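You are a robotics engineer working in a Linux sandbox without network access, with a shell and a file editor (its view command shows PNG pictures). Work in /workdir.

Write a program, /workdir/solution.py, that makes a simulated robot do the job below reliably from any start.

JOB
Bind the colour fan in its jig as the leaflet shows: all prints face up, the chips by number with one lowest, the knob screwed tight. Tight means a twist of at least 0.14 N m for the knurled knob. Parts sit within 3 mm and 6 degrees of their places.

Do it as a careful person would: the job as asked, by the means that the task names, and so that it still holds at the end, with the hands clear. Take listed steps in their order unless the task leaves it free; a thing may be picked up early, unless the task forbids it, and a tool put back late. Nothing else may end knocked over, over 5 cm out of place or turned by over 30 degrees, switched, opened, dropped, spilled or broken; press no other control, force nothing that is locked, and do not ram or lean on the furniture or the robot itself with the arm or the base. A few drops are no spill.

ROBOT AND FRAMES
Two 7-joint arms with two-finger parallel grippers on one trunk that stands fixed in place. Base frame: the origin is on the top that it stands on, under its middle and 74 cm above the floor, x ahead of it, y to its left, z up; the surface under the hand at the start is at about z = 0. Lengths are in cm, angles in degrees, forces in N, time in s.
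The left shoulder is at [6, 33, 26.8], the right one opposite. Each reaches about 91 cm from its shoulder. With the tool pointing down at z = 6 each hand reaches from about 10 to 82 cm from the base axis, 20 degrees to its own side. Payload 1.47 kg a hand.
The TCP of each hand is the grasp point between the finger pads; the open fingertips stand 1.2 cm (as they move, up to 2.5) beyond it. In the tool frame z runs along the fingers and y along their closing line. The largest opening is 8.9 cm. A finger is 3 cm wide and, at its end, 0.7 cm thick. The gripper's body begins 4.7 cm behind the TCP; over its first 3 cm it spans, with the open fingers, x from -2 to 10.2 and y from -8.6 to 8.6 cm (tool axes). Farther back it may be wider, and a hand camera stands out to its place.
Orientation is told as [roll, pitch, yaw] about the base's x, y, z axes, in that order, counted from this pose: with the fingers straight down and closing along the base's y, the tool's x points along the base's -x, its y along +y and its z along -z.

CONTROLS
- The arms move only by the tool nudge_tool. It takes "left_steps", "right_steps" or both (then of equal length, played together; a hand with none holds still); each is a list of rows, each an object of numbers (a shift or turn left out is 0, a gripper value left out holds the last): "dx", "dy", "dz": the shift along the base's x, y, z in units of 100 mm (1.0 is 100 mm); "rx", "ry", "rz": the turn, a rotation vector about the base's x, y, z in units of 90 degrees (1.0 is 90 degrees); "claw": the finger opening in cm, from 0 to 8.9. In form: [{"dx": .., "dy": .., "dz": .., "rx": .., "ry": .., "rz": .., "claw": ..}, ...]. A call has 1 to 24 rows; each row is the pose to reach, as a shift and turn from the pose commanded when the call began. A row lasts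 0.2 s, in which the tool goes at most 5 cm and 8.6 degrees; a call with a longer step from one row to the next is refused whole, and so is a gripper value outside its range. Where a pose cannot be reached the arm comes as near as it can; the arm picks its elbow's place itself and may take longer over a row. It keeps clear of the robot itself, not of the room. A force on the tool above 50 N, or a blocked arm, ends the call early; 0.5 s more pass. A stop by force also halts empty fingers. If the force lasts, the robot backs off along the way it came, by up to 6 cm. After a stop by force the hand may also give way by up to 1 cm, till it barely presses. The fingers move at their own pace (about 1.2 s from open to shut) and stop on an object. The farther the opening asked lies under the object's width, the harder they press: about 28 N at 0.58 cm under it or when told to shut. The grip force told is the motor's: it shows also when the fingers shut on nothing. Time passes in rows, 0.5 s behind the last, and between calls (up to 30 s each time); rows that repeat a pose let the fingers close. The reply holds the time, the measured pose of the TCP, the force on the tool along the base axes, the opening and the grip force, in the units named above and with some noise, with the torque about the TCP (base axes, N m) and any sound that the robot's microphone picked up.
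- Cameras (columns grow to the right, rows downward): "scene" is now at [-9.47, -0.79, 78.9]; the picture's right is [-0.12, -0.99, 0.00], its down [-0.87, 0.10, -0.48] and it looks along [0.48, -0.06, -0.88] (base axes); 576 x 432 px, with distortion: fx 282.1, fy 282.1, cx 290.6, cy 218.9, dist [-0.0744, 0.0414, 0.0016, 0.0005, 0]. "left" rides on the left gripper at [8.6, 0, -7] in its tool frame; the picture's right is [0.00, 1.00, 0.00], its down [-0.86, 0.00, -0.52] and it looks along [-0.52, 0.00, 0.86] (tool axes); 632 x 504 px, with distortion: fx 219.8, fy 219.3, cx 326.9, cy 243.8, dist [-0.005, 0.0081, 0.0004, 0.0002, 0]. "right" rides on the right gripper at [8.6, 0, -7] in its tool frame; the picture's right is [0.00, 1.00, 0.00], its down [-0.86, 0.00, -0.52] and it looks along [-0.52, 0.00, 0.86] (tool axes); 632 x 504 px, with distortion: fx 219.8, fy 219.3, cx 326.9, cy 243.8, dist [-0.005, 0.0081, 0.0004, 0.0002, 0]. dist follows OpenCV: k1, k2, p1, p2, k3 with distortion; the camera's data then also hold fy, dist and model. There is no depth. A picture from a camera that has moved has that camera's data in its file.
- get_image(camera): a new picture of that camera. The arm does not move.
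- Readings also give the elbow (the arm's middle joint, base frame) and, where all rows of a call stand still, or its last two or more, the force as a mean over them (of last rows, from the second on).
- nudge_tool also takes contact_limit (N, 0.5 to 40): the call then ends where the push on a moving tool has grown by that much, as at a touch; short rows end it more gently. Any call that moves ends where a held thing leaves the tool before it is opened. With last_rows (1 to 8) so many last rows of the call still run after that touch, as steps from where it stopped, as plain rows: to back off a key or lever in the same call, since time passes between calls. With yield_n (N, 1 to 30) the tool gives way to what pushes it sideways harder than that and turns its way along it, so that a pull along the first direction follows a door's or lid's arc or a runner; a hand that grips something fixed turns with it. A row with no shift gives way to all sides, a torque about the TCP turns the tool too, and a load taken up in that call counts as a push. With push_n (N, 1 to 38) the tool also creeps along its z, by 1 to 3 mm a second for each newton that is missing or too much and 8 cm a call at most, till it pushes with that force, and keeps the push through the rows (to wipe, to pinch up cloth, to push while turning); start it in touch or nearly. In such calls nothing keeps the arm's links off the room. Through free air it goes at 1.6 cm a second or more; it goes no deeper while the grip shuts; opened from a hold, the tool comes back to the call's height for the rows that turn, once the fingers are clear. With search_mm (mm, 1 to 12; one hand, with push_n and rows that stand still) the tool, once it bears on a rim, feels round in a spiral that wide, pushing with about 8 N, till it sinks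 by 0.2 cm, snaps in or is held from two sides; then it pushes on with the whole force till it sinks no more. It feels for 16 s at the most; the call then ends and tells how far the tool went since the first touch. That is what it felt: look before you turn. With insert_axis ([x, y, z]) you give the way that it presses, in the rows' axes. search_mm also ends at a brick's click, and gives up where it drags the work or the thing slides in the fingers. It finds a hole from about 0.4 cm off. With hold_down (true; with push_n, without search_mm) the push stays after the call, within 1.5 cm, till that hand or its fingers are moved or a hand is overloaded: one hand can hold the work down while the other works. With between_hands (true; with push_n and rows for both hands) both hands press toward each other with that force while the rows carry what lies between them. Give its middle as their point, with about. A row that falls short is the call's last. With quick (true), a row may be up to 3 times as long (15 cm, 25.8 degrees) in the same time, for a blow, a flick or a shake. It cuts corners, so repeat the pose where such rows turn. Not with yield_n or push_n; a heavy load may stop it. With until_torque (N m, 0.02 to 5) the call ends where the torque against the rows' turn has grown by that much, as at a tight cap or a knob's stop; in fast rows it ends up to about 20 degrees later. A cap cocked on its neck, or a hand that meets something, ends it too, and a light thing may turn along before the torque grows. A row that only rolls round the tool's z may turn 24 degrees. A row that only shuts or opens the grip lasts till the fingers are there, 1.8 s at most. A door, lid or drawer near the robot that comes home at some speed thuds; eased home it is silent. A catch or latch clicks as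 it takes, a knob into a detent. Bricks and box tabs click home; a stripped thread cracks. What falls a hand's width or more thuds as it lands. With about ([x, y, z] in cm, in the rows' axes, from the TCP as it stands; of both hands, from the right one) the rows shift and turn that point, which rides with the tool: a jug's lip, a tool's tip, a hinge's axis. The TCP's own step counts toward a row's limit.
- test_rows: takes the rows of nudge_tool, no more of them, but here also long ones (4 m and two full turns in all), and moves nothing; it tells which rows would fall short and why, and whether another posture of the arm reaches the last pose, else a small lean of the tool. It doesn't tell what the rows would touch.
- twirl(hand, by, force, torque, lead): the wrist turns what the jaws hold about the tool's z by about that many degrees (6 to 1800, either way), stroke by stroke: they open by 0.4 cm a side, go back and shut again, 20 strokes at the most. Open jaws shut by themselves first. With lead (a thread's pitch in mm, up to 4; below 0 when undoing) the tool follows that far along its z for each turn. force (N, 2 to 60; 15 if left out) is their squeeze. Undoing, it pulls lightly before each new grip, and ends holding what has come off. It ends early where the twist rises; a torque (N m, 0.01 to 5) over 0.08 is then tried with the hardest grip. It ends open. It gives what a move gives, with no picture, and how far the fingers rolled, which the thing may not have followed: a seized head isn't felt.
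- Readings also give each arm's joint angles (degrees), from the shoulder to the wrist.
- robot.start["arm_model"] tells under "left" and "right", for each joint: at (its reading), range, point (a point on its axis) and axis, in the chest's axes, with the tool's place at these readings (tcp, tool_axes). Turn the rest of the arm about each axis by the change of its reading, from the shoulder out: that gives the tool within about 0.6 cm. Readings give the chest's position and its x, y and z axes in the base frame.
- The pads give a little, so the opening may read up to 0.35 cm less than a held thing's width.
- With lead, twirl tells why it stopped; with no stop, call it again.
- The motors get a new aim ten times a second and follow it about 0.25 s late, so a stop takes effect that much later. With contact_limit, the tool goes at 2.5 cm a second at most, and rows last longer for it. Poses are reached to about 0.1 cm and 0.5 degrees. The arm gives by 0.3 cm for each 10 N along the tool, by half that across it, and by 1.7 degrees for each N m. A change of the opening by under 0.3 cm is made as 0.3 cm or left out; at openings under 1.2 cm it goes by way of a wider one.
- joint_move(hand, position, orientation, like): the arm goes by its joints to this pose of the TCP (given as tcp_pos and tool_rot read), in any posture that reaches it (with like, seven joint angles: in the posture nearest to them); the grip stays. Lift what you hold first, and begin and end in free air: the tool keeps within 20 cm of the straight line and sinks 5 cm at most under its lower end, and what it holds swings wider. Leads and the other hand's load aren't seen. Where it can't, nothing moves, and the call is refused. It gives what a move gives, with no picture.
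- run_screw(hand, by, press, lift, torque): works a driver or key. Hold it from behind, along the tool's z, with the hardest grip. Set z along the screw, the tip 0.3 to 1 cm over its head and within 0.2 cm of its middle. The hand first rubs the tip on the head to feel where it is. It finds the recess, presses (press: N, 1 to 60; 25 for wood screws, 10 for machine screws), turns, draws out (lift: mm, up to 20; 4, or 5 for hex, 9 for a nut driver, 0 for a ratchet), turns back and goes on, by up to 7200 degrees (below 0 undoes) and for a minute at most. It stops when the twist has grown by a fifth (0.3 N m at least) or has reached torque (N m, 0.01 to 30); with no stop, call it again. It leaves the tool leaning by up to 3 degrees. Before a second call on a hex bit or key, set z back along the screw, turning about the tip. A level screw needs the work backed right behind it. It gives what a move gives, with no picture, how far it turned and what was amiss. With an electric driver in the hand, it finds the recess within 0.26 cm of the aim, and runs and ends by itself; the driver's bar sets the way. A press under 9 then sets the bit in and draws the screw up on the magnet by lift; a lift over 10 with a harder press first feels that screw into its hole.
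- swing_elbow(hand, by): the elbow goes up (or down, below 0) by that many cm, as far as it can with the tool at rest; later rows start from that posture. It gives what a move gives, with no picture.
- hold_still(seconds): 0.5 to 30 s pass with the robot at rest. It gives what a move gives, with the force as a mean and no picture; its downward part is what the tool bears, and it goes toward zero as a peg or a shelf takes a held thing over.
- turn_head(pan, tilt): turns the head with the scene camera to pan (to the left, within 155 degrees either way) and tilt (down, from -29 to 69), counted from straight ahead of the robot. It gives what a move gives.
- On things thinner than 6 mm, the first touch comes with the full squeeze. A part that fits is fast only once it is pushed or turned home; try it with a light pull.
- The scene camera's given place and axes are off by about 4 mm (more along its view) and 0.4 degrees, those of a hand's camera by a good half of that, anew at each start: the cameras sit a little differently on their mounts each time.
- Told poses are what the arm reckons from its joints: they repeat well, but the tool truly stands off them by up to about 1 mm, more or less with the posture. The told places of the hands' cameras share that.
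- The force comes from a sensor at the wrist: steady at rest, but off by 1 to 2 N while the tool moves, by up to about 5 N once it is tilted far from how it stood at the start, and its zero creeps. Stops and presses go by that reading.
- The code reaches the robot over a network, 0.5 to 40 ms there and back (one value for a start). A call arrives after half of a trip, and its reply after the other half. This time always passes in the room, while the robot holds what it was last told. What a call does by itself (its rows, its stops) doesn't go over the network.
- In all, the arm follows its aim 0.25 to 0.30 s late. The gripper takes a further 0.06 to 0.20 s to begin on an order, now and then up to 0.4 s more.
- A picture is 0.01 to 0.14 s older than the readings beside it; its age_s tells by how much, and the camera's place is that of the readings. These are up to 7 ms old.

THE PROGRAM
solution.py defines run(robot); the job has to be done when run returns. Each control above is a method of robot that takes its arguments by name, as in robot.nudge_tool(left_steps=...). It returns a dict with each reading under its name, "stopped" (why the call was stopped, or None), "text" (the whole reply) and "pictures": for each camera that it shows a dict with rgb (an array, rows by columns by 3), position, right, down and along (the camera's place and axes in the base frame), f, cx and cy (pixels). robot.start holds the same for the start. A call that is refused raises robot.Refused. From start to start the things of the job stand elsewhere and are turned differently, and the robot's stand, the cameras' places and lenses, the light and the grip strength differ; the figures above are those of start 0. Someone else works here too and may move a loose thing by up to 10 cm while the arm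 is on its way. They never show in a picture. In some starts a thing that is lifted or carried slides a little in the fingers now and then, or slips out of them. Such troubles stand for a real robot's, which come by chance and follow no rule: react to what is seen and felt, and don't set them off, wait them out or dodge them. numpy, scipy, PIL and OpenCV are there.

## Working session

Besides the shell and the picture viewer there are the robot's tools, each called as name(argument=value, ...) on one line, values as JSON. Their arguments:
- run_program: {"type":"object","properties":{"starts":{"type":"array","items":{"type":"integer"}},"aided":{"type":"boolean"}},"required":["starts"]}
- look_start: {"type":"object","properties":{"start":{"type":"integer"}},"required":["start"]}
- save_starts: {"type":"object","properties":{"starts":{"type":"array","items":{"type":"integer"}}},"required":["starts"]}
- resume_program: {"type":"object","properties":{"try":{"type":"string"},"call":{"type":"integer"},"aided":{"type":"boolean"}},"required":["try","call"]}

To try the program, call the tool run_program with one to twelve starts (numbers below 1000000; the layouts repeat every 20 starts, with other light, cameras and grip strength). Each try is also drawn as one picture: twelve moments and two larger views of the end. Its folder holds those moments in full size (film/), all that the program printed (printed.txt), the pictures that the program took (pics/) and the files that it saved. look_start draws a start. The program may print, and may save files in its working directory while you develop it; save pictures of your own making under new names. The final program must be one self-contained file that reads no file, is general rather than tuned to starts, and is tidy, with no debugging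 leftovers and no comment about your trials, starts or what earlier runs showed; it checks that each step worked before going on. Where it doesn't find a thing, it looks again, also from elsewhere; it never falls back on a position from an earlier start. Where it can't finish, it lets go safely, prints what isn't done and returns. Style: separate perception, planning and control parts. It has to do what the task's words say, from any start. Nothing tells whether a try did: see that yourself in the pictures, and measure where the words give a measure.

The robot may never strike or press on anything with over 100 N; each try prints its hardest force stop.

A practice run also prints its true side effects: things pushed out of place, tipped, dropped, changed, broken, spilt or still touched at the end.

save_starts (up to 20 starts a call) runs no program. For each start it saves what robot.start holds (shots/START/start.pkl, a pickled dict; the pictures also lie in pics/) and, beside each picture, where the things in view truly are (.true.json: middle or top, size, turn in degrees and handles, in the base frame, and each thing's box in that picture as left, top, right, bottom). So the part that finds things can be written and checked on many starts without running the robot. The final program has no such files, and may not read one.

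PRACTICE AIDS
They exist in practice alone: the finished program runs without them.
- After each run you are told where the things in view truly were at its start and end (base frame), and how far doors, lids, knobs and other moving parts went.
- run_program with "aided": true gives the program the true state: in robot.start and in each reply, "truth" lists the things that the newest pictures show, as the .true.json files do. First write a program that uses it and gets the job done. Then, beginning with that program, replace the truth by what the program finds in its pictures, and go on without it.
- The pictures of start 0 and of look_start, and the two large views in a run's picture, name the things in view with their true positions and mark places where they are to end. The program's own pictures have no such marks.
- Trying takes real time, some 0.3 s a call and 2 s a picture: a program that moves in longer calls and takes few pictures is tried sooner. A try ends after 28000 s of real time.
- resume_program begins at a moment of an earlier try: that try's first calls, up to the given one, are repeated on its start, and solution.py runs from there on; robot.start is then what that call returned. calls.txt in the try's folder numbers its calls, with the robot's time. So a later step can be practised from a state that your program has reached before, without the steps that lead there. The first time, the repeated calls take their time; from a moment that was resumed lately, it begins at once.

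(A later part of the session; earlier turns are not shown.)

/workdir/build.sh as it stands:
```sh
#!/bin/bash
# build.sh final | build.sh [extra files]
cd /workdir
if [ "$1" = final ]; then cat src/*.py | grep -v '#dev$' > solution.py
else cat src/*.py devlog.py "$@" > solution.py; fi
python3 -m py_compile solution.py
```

```bash
cd /workdir && cat src/80_job.py
```

```text
# =============================================================================
# Control: the job
# =============================================================================

class Job:
    """Takes the steps in order, each with a check and with further attempts.

    `busy` is the hand that is not parked. `trail` lists where the part at hand was seen or let go.
    """

    def __init__(self, robot):
        self.robot = robot
        self.readings = dict(robot.start)
        self.left, self.right = (Hand(robot, side, self.readings) for side in ("left", "right"))
        self.steps = assembly_steps()
        self.done = 0
        self.room = None
        self.busy = None
        self.overviews = {}
        self.trail = []

    def run(self):
        self.prepare()
        for step in self.steps[self.done:]:
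            log('=========', step.part.name); checkpoint(self)  #dev
            self.install(step)
            self.room.add(step)
            self.done += 1

    def prepare(self):
        self.room = Room(self.find_jig())
        self.park(self.left)
        for hand, side in ((self.right, -1), (self.left, 1)):
            self.calibrate(hand)
            for x, y in OVERVIEWS[:2]:
                self.overview(x, y * side)

    # ---- moving about ----

    def hands_for(self, point):
        """The hands that may go to a point, the nearer first."""
        aside = point[1] - self.room.jig[1, 3]
        hands = (self.left, self.right) if aside > 4 else (self.right, self.left)
        return hands if abs(aside) < 12 else hands[:1]

    def park(self, hand):
        side = 1 if hand is self.left else -1
        for ahead in (3, 7):
            pose = frame(self.room.jig[:3, 3] + (ahead, 31 * side, 16), tool_axes(0))
            if self.swing(hand, pose, self.room.posture_for(hand.arm, [pose], hand.opening)):
                self.busy = None
                return
        raise Mishap(f"the {hand.side} hand has no way to its resting place")

    def swing(self, hand, pose, angles):
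        """Takes an empty hand to a pose by way of the posture above it; tells whether there was a way."""
        if angles is None:
            return False
        hand.go(aloft(hand.pose))
        try:
            if not self.room.swing_is_clear(hand.arm, hand.angles, angles, hand.opening):
                back = [shifted(aloft(end), (-6, 0, 10)) for end in (hand.pose, pose)]
                hand.go(back[0])
                hand.swing_to(back[1], hand.arm.approach(angles, back[1], 6)[0])
            hand.swing_to(aloft(pose), angles)
        except Refusal:
            return False
        hand.go(pose)
        return True

    def travel(self, hand, way, opening, above=0.0):
        """Brings a hand over the first pose of a way that its arm can go on with; tells whether it could."""
        angles = self.room.posture_for(hand.arm, way, opening)
        if angles is None:
            return False
        if self.busy not in (None, hand):
            self.park(self.busy)
        self.busy = hand
        hand.set_opening(opening)
        return self.swing(hand, shifted(way[0], above * UP), angles)

    def look_from(self, point, yaws, hands=None):
        """A picture with the TCP at a point and the camera toward the first yaw that can be had."""
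        for hand, yaw, lean in product(hands or self.hands_for(point), yaws, (0, 15)):
            if self.travel(hand, [frame(point, tool_axes(yaw, lean))], hand.opening):
                return hand.look()
        return None

    # ---- finding things ----

    def find_jig(self):
        def pictures():
            yield from (View(self.readings["pictures"][camera]) for camera in ("right", "left", "scene"))
            for hand, x, y in ((self.left, 30, 24), (self.right, 28, -8), (self.right, 22, -20), (self.left, 24, 16)):
                pose = frame((x, y, 30), tool_axes(0))
                hand.swing_to(pose, hand.arm.posture(pose, 30 if hand is self.left else 0))
                yield hand.look()
        for view in pictures():
            pose, quality = best_of(Jig().find(view))
            log('jig', pose, quality)  #dev
            if quality > 0.75:
                return pose
        raise Mishap("the jig is not to be seen")

    def calibrate(self, hand):
        """Learns from the empty jig how the hand's camera sits, and where the jig is for this arm."""
        jig, views = self.room.jig, []
        for yaw, x, height in ((0, 0, 20), (0, -1, 11), (65, -2, 12), (-65, -2, 12), (0, -4, 9.5)):
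            views.append(self.look_from(apply(jig, (x, 0, height)), yaws_near(heading(jig) + yaw, 20), [hand]))
            if len(views) == 1:
                jig, _ = Jig().fit(views, jig, doubt=0.6, tries=12)
        hand.mount, hand.jig, quality = Jig().calibrate(views, jig)
        log('CALIB', hand.side, hand.mount, hand.jig, quality)  #dev
        if quality < 0.6:
            raise Mishap(f"the {hand.side} camera does not make out the jig")
        self.room.jig = hand.jig

    def overview(self, x, y):
        """A picture from over a place (from the jig), which is kept for the search of later parts."""
        view = self.look_from(apply(self.room.jig, (x, y, 17)), yaws_near(0, 90))
        if view is not None:
            self.overviews[x, y] = view
        return view

    def guesses(self, part):
        """Poses at which a part may be, the likeliest first, each with whether it is plainly seen there."""
        for pose in self.trail[:-4:-1]:
            yield pose, False
        places = [(x, y * side) for x, y in OVERVIEWS for side in ((-1, 1) if y else (1,))]
        at_hand = [] if self.trail else list(self.overviews.values())
        for views in chain([at_hand], ([self.overview(*place)] for place in places)):
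            doubtful = []
            for rest, view in product(part.rests, filter(None, views)):
                pose, quality = best_of(part.find(view, rest))
                log('locate', part.name, view.number, pose, quality)  #dev
                if quality > 0.7:
                    yield pose, rest == RAIL_TOP and not self.trail
                elif quality > part.likely:
                    doubtful.append((pose, quality))
            if doubtful:
                yield best_of(doubtful)[0], False
        grid = [self.room.jig @ level(x, y, RAIL_TOP) for x, y in product((3, -5, 12), range(-40, 41, 8))]
        centre = self.trail[-1] if self.trail else self.room.jig
        for pose in sorted(grid, key=lambda pose: distance(pose, centre)):
            yield pose, False

    def locate(self, part):
        """How a part lies. Only one that is plainly seen on its rails needs no closer look."""
        searched = []
        for guess, plain in self.guesses(part):
            if plain:
                return guess
            if all(distance(guess, other) > 3 for other in searched):
                searched.append(guess)
                pose, quality = self.inspect(part, guess)
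                aside = distance(pose, raised(guess, pose[2, 3])) > 3.5
                if quality > 0.7 * part.likely and (aside or self.room.front(pose) != self.room.front(guess)):
                    pose, quality = self.inspect(part, pose)
                if quality > part.sure:
                    return pose
        raise Unfinished(f"the {part.name} is not to be found")

    def inspect(self, part, guess):
        """The pose of a part near a guess, by pictures from several sides, and its quality."""
        point = np.r_[guess[:2, 3], np.clip(guess[2, 3], RACK_TOP, BED_TOP + 3) + part.look_height]
        front = self.room.front(guess)
        views = list(filter(None, [self.look_from(point, yaws_near(front + yaw, 35)) for yaw in (70, -70, 0)]))
        if not views:
            return guess, 0.0
        pose, quality = part.survey(views, guess)
        log('inspect', part.name, guess, '->', pose, quality)  #dev
        return part.bedded(views, pose, self.room.rests(part, pose)), quality

    # ---- one step ----

    def install(self, step):
        """Looks at the part before each attempt, and handles it until it lies in its place."""
        self.trail, pose, tried = [], None, []
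        for _ in range(ATTEMPTS):
            try:
                before, pose = pose, self.locate(step.part)
                self.trail.append(pose)
                if before is not None and (distance(before, pose) > 1.5 or abs(tilt(before) - tilt(pose)) > 30):
                    tried = []
                if step.drops_home and step.is_home(self.room.jig, pose) or self.handle(step, pose, tried):
                    return
            except Mishap as mishap:
                print(f"{step.part.name}: {mishap}")
                log('MISHAP', step.part.name, str(mishap))  #dev
                self.recover(step)
        raise Unfinished(f"the {step.part.name} could not be put in place")

    def handle(self, step, pose, tried):
        """Uses the first means that fits, and tells whether that has put the part in its place.

        `tried` lists the means used since the part last moved; the more they are, the later one is begun with.
        """
        choices = [self.tamp, self.put_in]
        if not step.is_on_post(self.room.jig, pose):
            choices += [self.turn, self.drag]
        for means in rolled(choices, len(tried)):
            tried.append(means)
            if means(step, pose, tried.count(means) - 1):
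                return means == self.put_in
            tried.pop()
        raise Mishap("the hands cannot get at it")

    def recover(self, step):
        """Frees the busy hand, and notes where its part is to be looked for."""
        hand = self.busy
        if hand is None or hand.held is None:
            return
        with suppress(Mishap):
            if hand.holds():
                self.put_back(step, hand)
        pose, hand.held = hand.pose @ hand.held, None
        seat = step.place(hand.jig, step.seat)
        behind = between(pose, hand.taken_at, 3 / max(distance(pose, hand.taken_at), 3))
        self.trail.append(seat if distance(raised(pose, 0), raised(seat, 0)) < 1 else raised(behind, RAIL_TOP))
        hand.set_opening(max(hand.opening, step.width + 1.2))

    def put_back(self, step, hand):
        """Lowers what the hand holds to where it was taken."""
        above = shifted(hand.taken_at @ inverse(hand.held), UP)
        hand.move(*self.way(step, hand, above))
        hand.press(shifted(above, -1.3 * UP))

    def way(self, step, hand, goal):
        return self.room.way(hand.arm, hand.pose, goal, apply(hand.held, step.part.hull), step.opening)

    def fetch(self, step, hand, pose, take, leave):
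        """Takes the part with the tool at `take`, if the arm can go on to `leave`; tells whether it can."""
        if not all(self.room.is_clear(tool, step.opening) for tool in (take, leave)):
            return False
        way = self.room.way(hand.arm, take, leave, apply(inverse(take) @ pose, step.part.hull), step.opening)
        if not self.travel(hand, [take, *way], step.opening, 4.5):
            return False
        log('fetch', hand.side, pose, 'take', take, 'leave', leave)  #dev
        fitted, quality = step.part.refit([hand.look()], pose)
        log('confirm', step.part.name, pose, '->', fitted, quality)  #dev
        if quality < step.part.likely:
            raise Mishap("it is not where it was seen")
        correction = level(*fitted[:2, 3], 0, turn_between(pose, fitted)[2]) @ level(*-pose[:2, 3], 0)
        self.take(hand, correction @ pose, correction @ take, step.width_in(take, pose))
        return True

    def put_in(self, step, pose, attempt):
        """Takes the part to its place, if it lies fit for that; tells whether it did."""
        for hand, (variant, grip) in product(self.hands_for(pose[:3, 3]), step.grasps(pose, self.room, attempt)):
            if self.fetch(step, hand, variant, variant @ grip, step.place(hand.jig, step.seat + 0.6) @ grip):
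                if isinstance(step, KnobStep):
                    self.unscrew(step, hand)
                self.insert(step, hand)
                self.trail.append(step.place(hand.jig, step.seat))
                if isinstance(step, KnobStep):
                    self.tighten(hand)
                self.check(step, hand)
                return True
        return False

    def turn(self, step, pose, attempt):
        """Puts the part down at a free spot so that it lies better, if it can be taken; tells whether it did."""
        for (take, leave), hand in product(step.transfers(pose, self.room, attempt), self.hands_for(pose[:3, 3])):
            if self.fetch(step, hand, pose, take, leave):
                hand.go(*self.way(step, hand, shifted(leave, UP)))
                hand.press(shifted(leave, -0.4 * UP))
                self.trail.append(hand.pose @ hand.held)
                hand.release(step.opening)
                hand.go(shifted(hand.pose, 5 * UP))
                return True
        return False

    def drag(self, step, pose, attempt):
        """Bears lightly on the part with the fingertips and draws it to where it may be taken; tells whether it did."""
        for route, press, hand in product(rolled(self.room.escapes(pose), attempt), step.presses(pose),
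                                          self.hands_for(pose[:3, 3])):
            way = [shifted(press, shift) for shift in np.cumsum([np.zeros(3), *route], 0)]
            if self.travel(hand, way, 0.0, np.ptp(apply(pose, step.part.hull)[:, 2]) + 0.5):
                log('drag', hand.side, press, np.array(route)[:, :2])  #dev
                hand.press(shifted(press, -0.5 * UP), stride=0.25)
                hand.draw(route)
                self.trail.append(shifted(pose, (hand.pose[:3, 3] - press[:3, 3]) * (0.8, 0.8, 0)))
                hand.go(shifted(hand.pose, 3 * UP))
                hand.set_opening(step.opening)
                return True
        return False

    def tamp(self, step, pose, attempt):
        """Pushes a part that hangs on the post down, with a fingertip on either side; tells whether it did."""
        if not step.hangs(self.room.jig, pose):
            return False
        for hand, yaw in product((self.right, self.left), rolled((0, 180), attempt)):
            low = hand.jig @ pinch((POCKET_X, 0, step.seat + step.part.base), yaw)
            above = shifted(low, UP * (POST_TOP + 1 - fingertip_height(low)))
            if self.travel(hand, [above], POST_WIDTH + 0.7):
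                log('tamp', hand.side, low)  #dev
                hand.press(low, stride=0.25, force=TAMP_FORCE)
                self.trail.append(step.place(hand.jig, step.seat))
                hand.go(above)
                hand.set_opening(step.opening)
                return True
        return False

    def take(self, hand, pose, tool, width):
        """Goes down around a part and grips it. The fingertips sink as they shut: if they have met
        the ground, that presses them on it, and keeps them from riding up over a thin part."""
        hand.go(shifted(tool, UP * max(1.6, RAIL_TOP + 0.8 - fingertip_height(tool))))
        hand.press(tool, stride=0.2)
        if hand.pose[2, 3] > tool[2, 3] + 0.5:
            raise Mishap("something is in the way of the fingers")
        hand.grip(pose, width)

    def insert(self, step, hand):
        """Carries the held part over its place and lowers it there."""
        def tool_at(underside, aside=(0, 0)):
            return step.place(hand.jig, underside) @ level(*aside, 0) @ inverse(hand.held)
        self.loosen(step, hand)
        hand.go(*self.way(step, hand, tool_at(step.entry + 0.6)))
        for count, aside in enumerate(step.probes):
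            view = self.gauge(step, hand)
            if isinstance(step, PostStep) and count == 0:
                hand.jig = Jig().aim(view, hand.jig)
            if self.lower(step, hand, tool_at(step.entry + 0.35, aside), tool_at(step.seat)[2, 3]):
                return
            early = apply(hand.pose @ hand.held, step.eye)[2] - step.entry
            if early > 0.15:
                # The part has slid down in the fingers.
                hand.held = inverse(hand.pose) @ shifted(hand.pose @ hand.held, -early * UP)
            hand.go(shifted(hand.pose, 0.7 * UP))
            hand.go(tool_at(step.entry + 0.6))
        raise Mishap("it does not go down in its place")

    def loosen(self, step, hand):
        """Raises the low end of a held part that is on the post: askew, it would take the post along."""
        pose = hand.pose @ hand.held
        if step.drops_home and step.is_on_post(hand.jig, pose):
            top = apply(pose, step.part.hull)[:, 2].max()
            flat = level(*apply(pose, step.eye)[:2], top, heading(pose)) @ level(-step.eye[0], 0, 0)
            hand.move(flat @ inverse(hand.held), stride=0.5)

    def lower(self, step, hand, start, height):
        """Lowers the tool from a pose to a height; tells whether the held part went in."""
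        hand.go(start)
        eye = apply(hand.held, step.eye)
        start = shifted(hand.pose, apply(start, eye) - apply(hand.pose, eye))
        low = raised(start, height)
        low = shifted(low, UP * max(0.0, self.room.stack_top + 0.1 - fingertip_height(low)))
        if not self.room.is_clear(low, hand.opening):
            raise Mishap("it has slid too far in the fingers")
        entered = raised(start, max(low[2, 3], start[2, 3] - 1.8))
        if not hand.press(start, entered) and entered[2, 3] > low[2, 3]:
            hand.press(low, stride=0.3, force=7)
        log('insert', 'underside', apply(hand.pose, eye)[2], 'short', hand.pose[2, 3] - low[2, 3], inverse(hand.jig @ level(POCKET_X, 0, 0)) @ hand.pose @ hand.held @ level(POCKET_X - step.x, 0, 0))  #dev
        return hand.pose[2, 3] < low[2, 3] + 0.2 or apply(hand.pose, eye)[2] < step.caught

    def gauge(self, step, hand):
        """Measures how the part sits in the fingers; returns the picture."""
        view = hand.look()
        pose, quality = step.part.in_hand(view, hand.pose @ hand.held)
        log('gauge', inverse(hand.pose @ hand.held) @ pose, quality)  #dev
        if quality < step.part.likely:
            raise Mishap("it is not seen in the fingers")
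        hand.held = inverse(hand.pose) @ pose
        return view

    def check(self, step, hand):
        """Lets go, and looks whether the part lies in its place."""
        hand.release(step.opening)
        hand.go(shifted(hand.pose, UP * (POST_TOP + 1.0 - fingertip_height(hand.pose))))
        seat = step.place(hand.jig, step.seat)
        pose, quality = step.part.seated([hand.look()], seat)
        log('check', inverse(seat) @ pose, quality)  #dev
        if quality < step.part.clear or not step.is_home(hand.jig, pose):
            pose, quality = self.inspect(step.part, seat)
        if quality < step.part.likely or not step.is_home(hand.jig, pose):
            raise Mishap("it does not lie in its place")

    # ---- the knob ----

    def unscrew(self, step, hand):
        """Frees the held knob from the post, if that is where it was taken."""
        if distance(hand.taken_at, step.place(hand.jig, step.seat)) < 1.3:
            hand.call("twirl", hand=hand.side, by=-1800, lead=-THREAD_PITCH_MM, force=30)

    def tighten(self, hand):
        """Screws the knob down until two calls in a row end at the full twist."""
        hand.held, tight = None, 0
        for _ in range(8):
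            reply = hand.call("twirl", hand=hand.side, by=720, torque=KNOB_TWIST, lead=THREAD_PITCH_MM, force=15)
            tight = tight + 1 if "torque" in (reply["stopped"] or "") else 0
            if tight == 2:
                return
            hand.go(frame(apply(hand.jig, (POCKET_X, 0, hand.pose[2, 3])), tool_axes(heading(hand.pose))))
        raise Mishap("it does not come tight")

    # ---- the end ----

    def finish(self):
        """Leaves both hands empty and clear of the work."""
        if self.busy is not None:
            self.recover(self.steps[min(self.done, len(self.steps) - 1)])
            self.park(self.busy)


def run(robot):
    job = Job(robot)
    try:
        job.run()
        print("The fan is bound and the knob is tight.")
    except (Mishap, Unfinished) as trouble:
        print(f"Stopped: {trouble}. Not done: {', '.join(step.part.name for step in job.steps[job.done:])}.")
    try:
        job.finish()
    except Mishap as trouble:
        print(f"The hands could not be parked: {trouble}.")
```

```bash
cd /workdir && cat src/55_plan.py src/70_hand.py
```

```text
def lattice(*spans, step=1.0):
    return box(*(np.linspace(low, high, int(np.ceil(abs(high - low) / step)) + 1) for low, high in spans))


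class Room:
    """What stands in the way of the grippers, and the ways that keep clear of it."""

    def __init__(self, jig):
        self.jig = jig
        self.stack_top = BED_TOP
        self.post_top = BED_TOP

    def add(self, step):
        """Notes that a part is in its place."""
        self.post_top = POST_TOP
        if isinstance(step, StripStep):
            self.stack_top = step.seat + step.part.base

    def blocks(self):
        """Boxes as (frame, lowest corner, highest corner), with their margins."""
        leaflet = self.jig @ frame((LEAFLET_X, 0, 0), spin(y=30))
        return [(self.jig, (3.35, -2.9, 0), (5.1, 2.9, GUIDE_TOP + 0.3)),
                (self.jig, (-7.6, -5.6, -1), (7.6, 5.6, PLATE_TOP - 0.35)),
                (self.jig, (-5.8, -1.8, 0), (5.3, 1.8, self.stack_top - 0.15)),
                (self.jig, (POCKET_X - 0.6, -0.6, 0), (POCKET_X + 0.6, 0.6, self.post_top)),
                (leaflet, (-1.5, -21.5, -2), (12, 25, 32))]

    def is_clear(self, tool, opening):
        half, tip = opening / 2, fingertip_depth(opening)
        finger = np.vstack([lattice((-1.5, 1.5), (half, half + 0.7), (tip - 3.7, tip)),
                            lattice((-1.5, 1.5), (half + 0.2, half + 2.6), (tip - 5.4, tip - 3.3))])
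        body = apply(tool, np.vstack([lattice((-2, 3.75), (-half - 4.2, half + 4.2), (-7.7, -4.7)),
                                      lattice((3.75, 10.5), (-2.5, 2.5), (-10.5, -4.7)),
                                      lattice((-4, 4), (-5, 5), (-26, -8), step=2.0)]))
        points = np.vstack([body, apply(tool, finger), apply(tool, finger * (1, -1, 1))])
        return body[:, 2].min() > RAIL_TOP + 0.8 and np.hypot(*body.T[:2]).min() > TRUNK_RADIUS and not any(
            ((local > low) & (local < high)).all(-1).any()
            for pose, low, high in self.blocks() for local in [apply(inverse(pose), points)])

    def way(self, arm, start, goal, load, opening):
        """Up, across and down: round the leaflet, and turning the way that does not wind up the wrist.

        `load` lists the corners of what is carried, in the tool frame.
        """
        height = CARRY_HEIGHT + max(pose[2, 3] - lowest(pose, load) for pose in (start, goal))
        first, last = aloft(start, height), aloft(goal, height)
        middle = between(first, last, 0.5)
        if abs(wrapped(arm.twist(middle) - (arm.twist(first) + arm.twist(last)) / 2)) > 90:
            middle = frame(middle[:3, 3], spin(z=180) @ middle[:3, :3])
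        for bow in (0, 4, 8, 12):
            way = [first, shifted(middle, -bow * self.jig[:3, 0]), last, goal]
            if all(self.is_clear(pose, opening) for pose in path_through(first, way[1:3], 4.0, 15.0)):
                break
        return way

    def allows(self, arm, angles, waypoints, opening):
        """Whether the arm can go from a posture straight through the waypoints."""
        poses = path_through(arm.chain(angles)[0], waypoints, 4.0, 15.0)
        postures = arm.follow(angles, poses)
        return (postures is not None
                and all(arm.slack(q) > JOINT_SLACK and arm.left_extent(q) < LEFT_LIMIT for q in postures)
                and all(self.is_clear(pose, opening) and self.trespass(arm, pose) < TRESPASS_LIMIT for pose in poses))

    def trespass(self, arm, tool):
        """How far the wrist is past the jig, on the other arm's side."""
        return (self.jig[1, 3] - apply(tool, (0, 0, -24))[1]) * np.sign(arm.shoulder[1])

    def posture_for(self, arm, waypoints, opening):
        """A posture at travel height from which the arm can go through the waypoints, or None."""
        if all(self.is_clear(pose, opening) for pose in waypoints):
            for swivel in (30, 15, 45) if arm.shoulder[1] > 0 else (0, -25):
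                angles = arm.posture(aloft(waypoints[0]), swivel)
                if angles is not None and self.allows(arm, angles, waypoints, opening):
                    return angles
        return None

    def swing_is_clear(self, arm, start, end, opening):
        return all(self.is_clear(arm.chain(angles)[0], opening) for angles in np.linspace(start, end, 16)[1:-1])

    def rests(self, part, pose):
        """The heights of what may be under a part."""
        x, y, _ = apply(inverse(self.jig), pose[:3, 3])
        if np.hypot(x - POCKET_X, y) < 0.5:
            return POCKET_FLOOR, self.stack_top
        return (PLATE_TOP, self.stack_top) if abs(x) < 7.5 and abs(y) < 5.5 else part.rests

    def is_crowded(self, pose):
        """Whether a part lies on the jig's plate or in the lane between that and a rack."""
        x, y, _ = apply(inverse(self.jig), pose[:3, 3])
        return abs(x) < 9 and 1.8 < abs(y) < 10.5

    def front(self, pose):
        """The bearing from which the stack does not hide a part."""
        y = apply(inverse(self.jig), pose[:3, 3])[1]
        return heading(self.jig) + 90 * np.sign(y) if self.is_crowded(pose) else 0.0

    def spots(self):
        """Places between the jig and the leaflet where a part may be put down, with x toward the hand's camera."""
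        return [self.jig @ level(12.5, y, 0, yaw) for y in (0, -3, 3) for yaw in (90, -90, 60, -60, 120, -120, 0, 180)]

    def perches(self):
        """Places where a strip lies across the stack."""
        return [self.jig @ level(x, y, self.stack_top, yaw)
                for y, x, yaw in product((0, 1, -1), (-0.2, -1.0), (90, -90))]

    def escapes(self, pose):
        """Routes, as shifts one after the other, that may drag a part free. From beside the jig
        the best one leads past the guides to the bare table ahead; elsewhere it leads down the part's slope."""
        x, y, _ = apply(inverse(self.jig), pose[:3, 3])
        ahead, outward = self.jig[:3, 0], self.jig[:3, 1] * np.sign(y)
        downhill = pose[:3, 2] * np.sign(pose[2, 2]) * (1, 1, 0)
        routes = [[3 * unit(downhill)]] if np.linalg.norm(downhill) > 0.15 else []
        if x < 10 and abs(y) < 10:
            lane = max(abs(y), 5.0)
            out = [(lane - abs(y)) * outward, (12 - x) * ahead, (3.5 - lane) * outward]
            return [out, out[:2], [-6 * ahead], *routes, [(8 - abs(y)) * outward]]
        return routes + [[-3 * outward], [3 * outward], [-3 * ahead], [3 * ahead]]


def aloft(pose, height=TRAVEL_HEIGHT):
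    return raised(pose, max(pose[2, 3], height))


def pinch(point, yaw=0.0, lean=0.0):
    """The tool's pose with the fingertips' middle over a point and their lowest corner level with it."""
    axes = tool_axes(yaw, lean)
    return frame(point + UP * PAD_WIDTH / 2 * abs(np.sin(np.radians(lean))) - PAD_TIP * axes[:, 2], axes)


def fingertip_height(tool):
    return lowest(tool, box((-PAD_WIDTH / 2, PAD_WIDTH / 2), (0,), (PAD_TIP,)))


def yaws_near(yaw, step):
    return [yaw + turn for turn in sorted(range(step - 180, 181, step), key=abs)]


def rolled(choices, by):
    """The choices with the first few moved to the end, so that each attempt begins with another."""
    choices = list(choices)
    by %= max(len(choices), 1)
    return choices[by:] + choices[:by]


class Step:
    """How one part is taken and where it goes.

    `seat` is the height of the part's underside in the jig, `entry` that of the first thing it has to pass
    on its way down, and `caught` that from which it can only go home. `eye` is the point of its underside
    that goes over the pocket. `probes` are the shifts with which it is offered, one after the other.
    `drops_home` tells whether it is well placed even if it has fallen there.
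    """

    x, entry, caught, drops_home = POCKET_X, POST_TOP, POCKET_FLOOR + POST_SHOULDER - 0.25, True
    probes = 0.2 * np.array([(0, 0), (0, 0), (1, 0), (-1, 0), (0, 1), (0, -1)])

    def __init__(self, part, width, seat):
        self.part, self.width, self.seat = part, width, seat
        self.opening = width + 1.5
        self.eye = POCKET_X - self.x, 0, -part.base

    def place(self, jig, underside):
        return jig @ level(self.x, 0, underside + self.part.base)

    def is_home(self, jig, pose):
        miss = inverse(self.place(jig, self.seat)) @ pose
        return np.linalg.norm(miss[:2, 3]) < 0.35 and abs(miss[2, 3]) < 0.3 and tilt(miss) < 5

    def is_on_post(self, jig, pose):
        x, y, z = apply(inverse(jig) @ pose, self.eye)
        return np.hypot(x - POCKET_X, y) < 0.45 and z < POST_TOP - 0.2

    def hangs(self, jig, pose):
        """Whether the part has stuck on its way down the post."""
        return self.drops_home and self.is_on_post(jig, pose) and tilt(pose) < 45

    def width_in(self, tool, pose):
        """How wide the part is between the fingers."""
        return self.width

    def grasps(self, pose, room, attempt):
        """Pairs of the part's pose and the tool's pose in it, fit to put it in its place; the best first."""
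        for yaw in rolled((0, 45, -45, 90, -90, 180, 135, -135), attempt) if tilt(pose) < 12 else ():
            yield level(*pose[:3, 3], room.front(pose) + yaw), pinch((0, 0, self.reach - self.part.base))

    def turns(self, pose, room):
        """Ways to make the part lie better: the tool's pose to take it, its lean to let it go, and spots for that.

        A round part is taken to a free spot, near the pads' edge if need be. In a lane they keep close to the plate.
        """
        underside = lowest(pose, self.part.hull)
        yaws = yaws_near(room.front(pose), 45) if abs(pose[2, 2]) > 0.9 else yaws_near(bearing(pose[:3, 2]), 180)
        asides = (-0.9, -0.45, 0, 0.45, 0.9) if underside < PLATE_TOP / 2 else (0, 0.45, 0.9)
        for yaw, aside in product(yaws, asides):
            outward = np.sign(np.cos(np.radians(yaw - room.front(pose))))
            tips = np.r_[pose[:2, 3], underside + self.reach] + spin(z=yaw) @ (aside * outward, 0, 0)
            yield pinch(tips, yaw), 0, room.spots()

    def transfers(self, pose, room, attempt):
        """Pairs of tool poses, to take the part by one of its turns and to let it go."""
        for take, lean, spots in rolled(self.turns(pose, room), attempt):
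            for spot in spots:
                leave = frame(axes=tool_axes(heading(spot), lean))
                part = leave @ inverse(take) @ pose
                underside = min(lowest(part, self.part.hull), fingertip_height(leave))
                yield take, shifted(leave, spot[:3, 3] - (*part[:2, 3], underside))

    def presses(self, pose):
        """Poses of the shut fingers that bear on the part, as low as they may come when they drag it."""
        corners = apply(pose, self.part.hull)
        for aside, yaw in product((0, 0.9), yaws_near(0, 90)):
            yield pinch(np.r_[corners.mean(0)[:2], corners[:, 2].min() + 0.3] + spin(z=yaw) @ (aside, 0, 0), yaw)


class StripStep(Step):
    x = STRIP_X

    def __init__(self, strip, seat):
        super().__init__(strip, STRIP_WIDTH, seat)

    def is_home(self, jig, pose):
        return super().is_home(jig, pose) and abs(wrapped(heading(pose) - heading(jig))) < 5

    def hangs(self, jig, pose):
        return super().hangs(jig, pose) and abs(wrapped(heading(pose) - heading(jig))) < 5

    def grips(self, face, stations, leans):
        """Grips across a strip, in the frame of its upper face, that keep the lower finger off the ground.

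        A leaning hand needs room under the strip. Higher than the rails, another strip may lie right
        beneath it, which the fingers have to leave out.
        """
        slope, ground = abs(face[2, 1]), lowest(face, self.part.hull)
        for along, turn, lean in product(stations, (0, 180), leans):
            edge = lowest(face, box((along,), (-1.8, 1.8), (-self.part.base,)))
            has_room = edge > min(ground + 0.4, RAIL_TOP - 0.2)
            if slope < 0.7 and edge - 1.45 * slope > min(ground, RAIL_TOP) - 0.25 and (has_room or not lean):
                dip = min(0.35 + 0.02 * abs(lean), 0.68) if lean or edge < RAIL_TOP + 0.05 else 0.2
                yield pinch((along, 0, -self.part.base - dip), turn, lean), lean

    def grasps(self, pose, room, attempt):
        if pose[2, 2] > 0:
            for grip, _ in self.grips(pose, rolled((0.5, -0.7, 1.7), attempt), (0, 12, 20, 28, -15)):
                yield pose, grip

    def turns(self, pose, room):
        """A strip is moved to a free spot. One that is face down is stood on its end past upright, to fall over;
        to make room for that grip, it is laid across the stack."""
        face, spots = pose, room.spots()
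        if pose[2, 2] < 0:
            face, spots = self.part.overturned(pose), room.perches() + spots
            for along in (3.6, -3.6):
                for grip, _ in self.grips(face, (along,), (-55,)):
                    if grip[0, 2] * along < 0:
                        yield face @ grip, 55, [spot @ level(-3.6, 0, 0) for spot in room.spots()]
        for grip, lean in self.grips(face, (0, 2, -2, 3.6, -3.6), (0, -20, 20)):
            yield face @ grip, lean, spots

    def presses(self, pose):
        """On the middle of its face, or nearer to its upper edge the more steeply it stands."""
        across = unit(np.cross(UP, pose[:3, 0]))
        best = STRIP_WIDTH / 2 * pose[2, 1] * pose[:3, 1] @ across
        middle = np.r_[pose[:2, 3], lowest(pose, self.part.hull) + self.part.base]
        for aside, turn in product(sorted(np.arange(-1.2, 1.3, 0.3), key=lambda y: abs(y - best)), (90, -90, 0, 180)):
            yield pinch(middle + aside * across, heading(pose) + turn)


class PostStep(Step):
    entry, caught, drops_home = BED_TOP, POCKET_FLOOR + 0.2, False
    probes = 0.1 * np.array([(0, 0), (0, 0), (1, 0), (-1, 0), (0, 1), (0, -1), (1, 1), (-1, -1), (1, -1), (-1, 1),
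                             (2, 0), (-2, 0)])

    def __init__(self):
        super().__init__(Post(), POST_WIDTH, POCKET_FLOOR)
        self.opening = 3.0

    def is_on_post(self, jig, pose):
        return False

    def grasps(self, pose, room, attempt):
        yaws = rolled(yaws_near(wrapped(heading(pose), 90), 90), attempt) if tilt(pose) < 10 else ()
        for lean, yaw in product((0, 15), yaws):
            yield level(*pose[:3, 3], yaw), pinch((0, 0, 2.5), 0, lean)

    def turns(self, pose, room):
        """A fallen post is stood on its head if the hand can lean toward its tip, else moved to a free spot."""
        slope, tip = tilt(pose), bearing(pose[:3, 2])
        points = [apply(pose, (0, 0, along)) - 0.5 * UP for along in (3.4, 2.8, 4.0)]
        for point in points:
            yield pinch(point, tip, 23), max(23 - slope, -64), room.spots()
            yield pinch(point, tip + 180, -0.6 * slope), min(0.4 * slope, 34), room.spots()
        for point, yaw in product(points, (tip, tip + 180)):
            yield pinch(point, yaw), 0, room.spots()


class WasherStep(Step):
    reach = -0.1

    def __init__(self, seat):
        super().__init__(Washer(), WASHER_WIDTH, seat)


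class KnobStep(Step):
    reach, caught, drops_home = 0.25, POST_TOP - 0.2, False

    def __init__(self, seat):
        super().__init__(Knob(), KNOB_WIDTH, seat)

    def width_in(self, tool, pose):
        return KNOB_HEIGHT if abs(tool[:3, 1] @ pose[:3, 2]) > 0.7 else KNOB_WIDTH

    def turns(self, pose, room):
        """The hand takes the knob leaning one way and lets it go leaning the other; it then tips onto
        the nearest face. One that lies upside down comes to lie on its side first. From beside the jig
        it is moved to a free spot before that, if it stands on its rim by the top of its faces."""
        slope, axis = tilt(pose), bearing(pose[:3, 2])
        if slope > 12 and not room.is_crowded(pose):
            lean, aside = (22, -0.2) if slope > 135 else (12, 0.95)
            for yaw in yaws_near(0, 30) if slope > 168 else [axis]:
                tips = np.r_[pose[:2, 3], lowest(pose, self.part.hull) + 0.15] + spin(z=yaw) @ (aside, 0, 0)
                yield pinch(tips, yaw, lean), max(lean - slope, -58), room.spots()
        for yaw in (axis + 90, axis - 90) if abs(slope - 90) < 15 else ():
            yield pinch(pose[:3, 3] + 0.2 * UP, yaw), 0, [spot @ level(0, 0, 0, 90) for spot in room.spots()]
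        yield from super().turns(pose, room)


def assembly_steps():
    steps, height = [PostStep()], BED_TOP
    for strip in Strip.in_order():
        steps.append(StripStep(strip, height))
        height += strip.base
    return steps + [WasherStep(height), KnobStep(height + WASHER_THICKNESS)]


# =============================================================================
# Control: one hand
# =============================================================================

class Mishap(Exception):
    """Something went wrong that another attempt may set right."""


class Refusal(Mishap):
    """The robot refused a call, and nothing moved."""


class Unfinished(Exception):
    """The job cannot be finished."""


class Hand:
    """An arm with its gripper and camera. `readings` is shared and always the newest.

    `held` is the pose of the held part in the tool frame, `jig` the jig's pose as this arm finds it.
    """

    def __init__(self, robot, side, readings):
        self.robot, self.side, self.readings = robot, side, readings
        chest = frame(readings["chest position"], np.array(readings["chest axes"]).T)
        self.arm = Arm(readings["arm_model"][side], chest)
        self.camera = inverse(self.pose) @ View(readings["pictures"][side]).told
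        self.mount = np.eye(4)
        self.jig = self.held = self.held_width = self.taken_at = None

    def read(self, name):
        return np.array(self.readings[f"{self.side}_{name}"], float)

    @property
    def pose(self):
        turn = Rotation.from_euler("xyz", self.read("tool_rot"), degrees=True).as_matrix()
        return frame(self.read("tcp_pos"), turn @ TOOL_DOWN)

    @property
    def opening(self):
        return float(self.read("finger_gap"))

    @property
    def angles(self):
        return self.read("joint angles")

    def call(self, control, **arguments):
        try:
            reply = getattr(self.robot, control)(**arguments)
        except self.robot.Refused as refusal:
            raise Refusal(f"the {self.side} arm refused a move ({refusal})") from refusal
        self.readings.update(reply)
        return reply

    def look(self):
        view = View(self.robot.get_image(camera=self.side)["pictures"][self.side], self.mount)
        return view.ride_on(view.told @ inverse(self.camera), self.opening)

    def move(self, *waypoints, stride=3.5, **options):
        """Goes straight through the waypoints; returns why it was stopped, or None."""
        poses = path_through(self.pose, waypoints, stride, 8.0)
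        poses.append(poses[-1])
        for first in range(0, len(poses), 24):
            start = self.pose
            rows = [dict(zip(("dx", "dy", "dz", "rx", "ry", "rz"),
                             np.r_[(pose[:3, 3] - start[:3, 3]) / 10, turn_between(start, pose) / 90].tolist()))
                    for pose in poses[first:first + 24]]
            stopped = self.call("nudge_tool", **{f"{self.side}_steps": rows}, **options)["stopped"]
            if self.held is not None and not self.holds():
                raise Mishap("it slipped out of the fingers")
            if stopped:
                return stopped
        return None

    def is_at(self, pose, within):
        return distance(self.pose, pose) < within and np.linalg.norm(turn_between(self.pose, pose)) < 6 * within

    def go(self, *waypoints):
        """A move through free air."""
        if all(self.is_at(pose, 0.15) for pose in waypoints):
            return
        for way in (waypoints, waypoints[-1:]):
            if self.move(*way):
                raise Mishap(f"the {self.side} hand was stopped on its way")
            if self.is_at(waypoints[-1], 0.5):
                return
        raise Mishap(f"the {self.side} hand fell short of its place")

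    def press(self, *waypoints, stride=0.12, force=3):
        """A slow move that ends at a touch; tells whether it did."""
        return bool(self.move(*waypoints, stride=stride, contact_limit=force))

    def draw(self, shifts):
        """Draws the fingertips along, bearing on what is under them, until something holds them up."""
        self.move(self.pose, self.pose, self.pose, push_n=DRAG_FORCE)
        for shift in shifts:
            count = int(np.ceil(np.linalg.norm(shift) / 7 - 0.02))
            for _ in range(count):
                goal = shifted(self.pose, shift / count)
                if self.move(goal, stride=0.32, push_n=DRAG_FORCE, contact_limit=DRAG_LIMIT):
                    return

    def swing_to(self, pose, angles):
        """Goes by the joints to a pose, in the posture given."""
        if self.is_at(pose, 0.5) and np.abs(self.angles - angles).max() < 5:
            return
        turn = Rotation.from_matrix(pose[:3, :3] @ TOOL_DOWN).as_euler("xyz", degrees=True)
        if self.call("joint_move", hand=self.side, position=pose[:3, 3].tolist(),
                     orientation=turn.tolist(), like=angles.tolist())["stopped"]:
            raise Mishap(f"the {self.side} arm was stopped on its way")

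    def set_opening(self, opening):
        if abs(opening - self.opening) > 0.15:
            self.call("nudge_tool", **{f"{self.side}_steps": [{"claw": float(opening)}, {}]})

    def grip(self, pose, width):
        """Shuts on the part at a pose, which the fingers centre between them."""
        self.set_opening(width - 0.45 if width > 1.5 else 0.0)
        self.held_width, self.taken_at = width, pose
        if not self.holds():
            self.set_opening(max(self.opening, width) + 1.2)
            raise Mishap("the fingers did not get hold of it")
        self.held = inverse(self.pose) @ pose
        self.held[1, 3] = 0.0

    def holds(self):
        return abs(self.opening - self.held_width) < 0.25 and self.read("finger_force") > 3

    def release(self, opening):
        self.held = None
        self.set_opening(opening)
```

```bash
cd /workdir && ./build.sh chaos.py cQ.py && cp -r src src_bak31
```

```text
(no output)
```

run_program(starts=[0,4,5,11])

```text
start 0: the program ran to its end; ended at 1848 s after 1103 calls; force stops 0; side effects: none; picture: runs/031_start0/film.png
truly, at the start (base frame, cm): binding post middle [40.9, -38.5, 3.9], turned -88.0 degrees; back cover middle [40.2, 28.4, 2.2], turned -87.0 degrees; red chip middle [28.7, -25.8, 2.1], turned -88.0 degrees; orange chip middle [26.7, 14.5, 2.1], turned -87.0 degrees; yellow chip middle [42.9, -25.2, 2.1], turned -88.0 degrees; green chip middle [41.3, 8.7, 2.1], turned -87.0 degrees; teal chip middle [26.0, 27.7, 2.1], turned -87.0 degrees; blue chip middle [29.2, -39.0, 2.1], turned -88.0 degrees; purple chip middle [40.5, 21.8, 2.1], turned -87.0 degrees; pink chip middle [28.4, -19.2, 2.1], turned -88.0 degrees; brown chip middle [27.1, 7.9, 2.1], turned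 -87.0 degrees; grey chip middle [42.6, -18.6, 2.1], turned -88.0 degrees; silver chip middle [26.4, 21.1, 2.1], turned -87.0 degrees; white chip middle [40.9, 15.3, 2.1], turned -87.0 degrees; title cover middle [29.0, -32.4, 2.2], turned -88.0 degrees; nylon washer middle [40.2, -32.1, 2.1], turned -88.0 degrees
truly, at the end (base frame, cm): binding post middle [26.7, -6.0, 4.2], turned -90.0 degrees; back cover middle [30.6, -6.0, 2.1], turned -90.0 degrees; red chip middle [30.6, -6.0, 2.4], turned -89.0 degrees; orange chip middle [45.2, -5.0, 0.4], turned 9.0 degrees; yellow chip middle [30.7, -6.1, 2.6], turned -90.0 degrees; green chip middle [30.6, -6.0, 2.9], turned -90.0 degrees; teal chip middle [30.6, -6.1, 3.1], turned -90.0 degrees; blue chip middle [30.6, -6.0, 3.4], turned -90.0 degrees; purple chip middle [30.6, -6.0, 3.6], turned -90.0 degrees; pink chip middle [30.6, -6.1, 3.8], turned -90.0 degrees; brown chip middle [45.2, -5.1, 0.1], turned 9.0 degrees; grey chip middle [30.6, -6.1, 4.1], turned -90.0 degrees; silver chip middle [30.6, -6.1, 4.3], turned -90.0 degrees; white chip middle [30.6, -6.0, 4.6], turned -90.0 degrees; title cover middle [30.6, -6.0, 4.9], turned -90.0 degrees; nylon washer middle [26.6, -6.0, 5.2], turned 103.0 degrees
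chip 2|237|calls
FAILED the chip 2 could not be put in place
chip 9|152|calls
FAILED the chip 9 is not to be found
washer|116|calls|CHAOS|CHAOS|it is not wh
knob|305|calls|CHAOS|it is not wh|it is not wh|it is not wh
FAILED the knob is not to be found
The fan is bound and the knob is tight.
cpu 216 calls 1103 looks 266

start 4: the program ran to its end; ended at 7220 s after 4275 calls; force stops 0; side effects: none; picture: runs/031_start4/film.png
truly, at the start (base frame, cm): binding post middle [37.4, -31.4, 3.9], turned 83.0 degrees; back cover middle [36.6, 27.5, 2.2], turned -90.0 degrees; red chip middle [29.5, -25.3, 2.1], turned -90.0 degrees; orange chip middle [22.4, 14.2, 2.1], turned -90.0 degrees; yellow chip middle [43.7, -25.3, 2.1], turned -90.0 degrees; green chip middle [36.7, 7.7, 2.1], turned -90.0 degrees; teal chip middle [22.4, 27.4, 2.1], turned -90.0 degrees; blue chip middle [29.5, -38.5, 2.1], turned -90.0 degrees; purple chip middle [36.6, 20.9, 2.1], turned -90.0 degrees; pink chip middle [29.5, -18.7, 2.1], turned -90.0 degrees; brown chip middle [22.5, 7.6, 2.1], turned -90.0 degrees; grey chip middle [43.7, -18.7, 2.1], turned -90.0 degrees; silver chip middle [22.4, 20.8, 2.1], turned -90.0 degrees; white chip middle [36.6, 14.3, 2.1], turned -90.0 degrees; title cover middle [29.5, -31.9, 2.2], turned -90.0 degrees; nylon washer middle [40.7, -32.1, 2.1], turned -90.0 degrees
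truly, at the end (base frame, cm): binding post middle [26.8, -9.3, 2.5], turned -84.0 degrees; back cover middle [30.6, -4.3, 2.8], turned 81.0 degrees; red chip middle [30.8, -7.4, 2.8], turned -95.0 degrees; yellow chip middle [30.7, -7.6, 2.8], turned -91.0 degrees; green chip middle [30.8, -7.9, 2.8], turned -87.0 degrees; teal chip middle [31.4, -4.1, 2.8], turned 81.0 degrees; blue chip middle [32.4, -5.7, 4.7], turned -98.0 degrees; purple chip middle [31.6, -5.9, 5.0], turned -94.0 degrees; pink chip middle [31.7, -5.9, 5.2], turned -91.0 degrees; brown chip middle [43.9, 2.3, 0.4], turned 178.0 degrees; grey chip middle [31.7, -6.0, 5.5], turned -91.0 degrees; silver chip middle [29.5, -32.0, 2.1], turned -89.0 degrees; white chip middle [43.2, 2.2, 0.6], turned -2.0 degrees; title cover middle [47.3, -3.2, 0.2], turned -7.0 degrees; nylon washer middle [43.0, -4.3, 0.2], turned -69.0 degrees; knurled knob middle [24.4, -5.3, 2.1], turned 97.0 degrees
back cover|113|calls|THREAD
FAILED the back cover is not to be found
chip 1|183|calls|THREAD
FAILED the chip 1 could not be put in place
chip 2|237|calls
FAILED the chip 2 could not be put in place
chip 4|159|calls|THREAD|the fingers 
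FAILED the chip 4 is not to be found
chip 5|121|calls|it does not 
FAILED the chip 5 is not to be found
chip 6|280|calls|it does not |it does not |it does not |it does not |it does not |it does not |it does not 
FAILED the chip 6 could not be put in place
chip 7|298|calls|THREAD|it does not |it does not |it does not |it does not |it does not |it does not |it does not 
FAILED the chip 7 could not be put in place
chip 8|279|calls|it does not |it does not |it does not |it does not |it does not |it does not |it does not 
FAILED the chip 8 could not be put in place
chip 9|236|calls
FAILED the chip 9 could not be put in place
chip 10|280|calls|it does not |it does not |it does not |it does not |it does not |it does not |it does not 
FAILED the chip 10 could not be put in place
chip 11|366|calls|it does not |it does not |it does not |it does not |it does not |it does not |it slipped o|it does not |it does not 
FAILED the chip 11 could not be put in place
chip 12|450|calls|THREAD|it does not |it does not |it does not |it slipped o|it does not |it does not |it does not |it does not 
FAILED the chip 12 could not be put in place
title cover|474|calls|it does not |it does not |it does not |it does not |it slipped o|it does not |it does not |it does not |it does not 
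FAILED the title cover could not be put in place
washer|284|calls|CHAOS|something is|something is|the fingers |something is|something is|something is|something is|something is|something is|something is
FAILED the washer could not be put in place
knob|426|calls|CHAOS|CHAOS|it does not |it does not 
FAILED the knob is not to be found
The fan is bound and the knob is tight.
cpu 986 calls 4275 looks 1082

start 5: the program ran to its end; ended at 1922 s after 1120 calls; force stops 0; side effects: none; picture: runs/031_start5/film.png
truly, at the start (base frame, cm): binding post middle [41.0, -33.4, 3.9], turned -90.0 degrees; back cover middle [37.8, 34.5, 2.2], turned -81.0 degrees; red chip middle [29.3, -20.2, 2.1], turned -90.0 degrees; orange chip middle [25.8, 19.2, 2.1], turned -81.0 degrees; yellow chip middle [43.5, -20.2, 2.1], turned -90.0 degrees; green chip middle [40.9, 14.9, 2.1], turned -81.0 degrees; teal chip middle [23.7, 32.3, 2.1], turned -81.0 degrees; blue chip middle [29.3, -33.4, 2.1], turned -90.0 degrees; purple chip middle [38.8, 28.0, 2.1], turned -81.0 degrees; pink chip middle [29.3, -13.6, 2.1], turned -90.0 degrees; brown chip middle [26.8, 12.7, 2.1], turned -81.0 degrees; grey chip middle [43.5, -13.6, 2.1], turned -90.0 degrees; silver chip middle [24.8, 25.8, 2.1], turned -81.0 degrees; white chip middle [39.8, 21.5, 2.1], turned -81.0 degrees; title cover middle [29.3, -26.8, 2.2], turned -90.0 degrees; nylon washer middle [40.5, -27.0, 2.1], turned -90.0 degrees
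truly, at the end (base frame, cm): binding post middle [26.7, -1.0, 4.2], turned -91.0 degrees; back cover middle [30.6, -1.0, 2.1], turned -90.0 degrees; red chip middle [30.6, -1.0, 2.4], turned -90.0 degrees; orange chip middle [43.6, -1.4, 0.4], turned 179.0 degrees; yellow chip middle [30.7, -0.9, 2.6], turned -90.0 degrees; green chip middle [30.6, -1.0, 2.9], turned -90.0 degrees; teal chip middle [30.7, -1.0, 3.1], turned -90.0 degrees; blue chip middle [30.6, -1.0, 3.4], turned -90.0 degrees; purple chip middle [30.6, -1.0, 3.6], turned -90.0 degrees; pink chip middle [30.6, -0.9, 3.8], turned -90.0 degrees; brown chip middle [43.6, -1.2, 0.1], turned 179.0 degrees; grey chip middle [30.7, -1.0, 4.1], turned -90.0 degrees; silver chip middle [30.7, -1.0, 4.3], turned -90.0 degrees; white chip middle [30.7, -1.0, 4.6], turned -90.0 degrees; title cover middle [30.7, -1.0, 4.9], turned -90.0 degrees; nylon washer middle [26.7, -1.0, 5.2], turned -75.0 degrees
chip 2|237|calls
FAILED the chip 2 could not be put in place
chip 9|190|calls|the fingers 
FAILED the chip 9 is not to be found
washer|116|calls|CHAOS|CHAOS|it is not wh
knob|250|calls|CHAOS|CHAOS
FAILED the knob is not to be found
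The fan is bound and the knob is tight.
cpu 254 calls 1120 looks 277

start 11: the program ran to its end; ended at 2489 s after 1508 calls; force stops 1, the hardest at 50 N; side effects: none; picture: runs/031_start11/film.png
truly, at the start (base frame, cm): binding post middle [41.1, -28.9, 3.9], turned -88.0 degrees; back cover middle [39.3, 36.9, 2.2], turned -88.0 degrees; red chip middle [28.9, -16.1, 2.1], turned -88.0 degrees; orange chip middle [25.6, 23.1, 2.1], turned -88.0 degrees; yellow chip middle [43.1, -15.7, 2.1], turned -88.0 degrees; green chip middle [40.1, 17.1, 2.1], turned -88.0 degrees; teal chip middle [25.1, 36.3, 2.1], turned -88.0 degrees; blue chip middle [29.4, -29.3, 2.1], turned -88.0 degrees; purple chip middle [39.5, 30.3, 2.1], turned -88.0 degrees; pink chip middle [28.7, -9.6, 2.1], turned -88.0 degrees; brown chip middle [25.9, 16.5, 2.1], turned -88.0 degrees; grey chip middle [42.9, -9.1, 2.1], turned -88.0 degrees; silver chip middle [25.4, 29.7, 2.1], turned -88.0 degrees; white chip middle [39.8, 23.7, 2.1], turned -88.0 degrees; title cover middle [29.2, -22.7, 2.2], turned -88.0 degrees; nylon washer middle [40.4, -22.6, 2.1], turned -88.0 degrees
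truly, at the end (base frame, cm): binding post middle [26.7, 4.0, 4.2], turned -90.0 degrees; back cover middle [30.7, 4.0, 2.1], turned -90.0 degrees; red chip middle [30.7, 4.0, 2.4], turned -90.0 degrees; orange chip middle [42.9, 3.5, 0.4], turned 4.0 degrees; yellow chip middle [30.7, 4.1, 2.6], turned -90.0 degrees; green chip middle [30.7, 4.0, 2.9], turned -90.0 degrees; teal chip middle [30.7, 4.1, 3.1], turned -90.0 degrees; blue chip middle [30.7, 4.0, 3.4], turned -90.0 degrees; purple chip middle [30.7, 4.1, 3.6], turned -90.0 degrees; pink chip middle [42.3, -4.4, 0.1], turned -86.0 degrees; brown chip middle [42.9, 4.8, 0.1], turned 1.0 degrees; grey chip middle [30.8, 4.0, 3.8], turned -90.0 degrees; silver chip middle [30.8, 3.9, 4.1], turned -90.0 degrees; white chip middle [30.6, 4.0, 4.3], turned -90.0 degrees; title cover middle [30.7, 4.0, 4.6], turned -90.0 degrees; nylon washer middle [29.9, -6.0, 1.0], turned 3.0 degrees
back cover|112|calls|it slipped o|the fingers |the fingers |the fingers |THREAD
chip 2|244|calls
FAILED the chip 2 could not be put in place
chip 6|209|calls|it slipped o|the fingers |the fingers |the fingers |the fingers |the fingers |the fingers |the fingers |the fingers |the fingers 
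chip 8|186|calls|it is not wh|something is|something is|something is|something is|something is|something is|something is|something is|something is
FAILED the chip 8 could not be put in place
chip 9|143|calls
FAILED the chip 9 is not to be found
washer|174|calls|CHAOS
FAILED the washer is not to be found
knob|201|calls|CHAOS
FAILED the knob is not to be found
The fan is bound and the knob is tight.
cpu 282 calls 1508 looks 384
```

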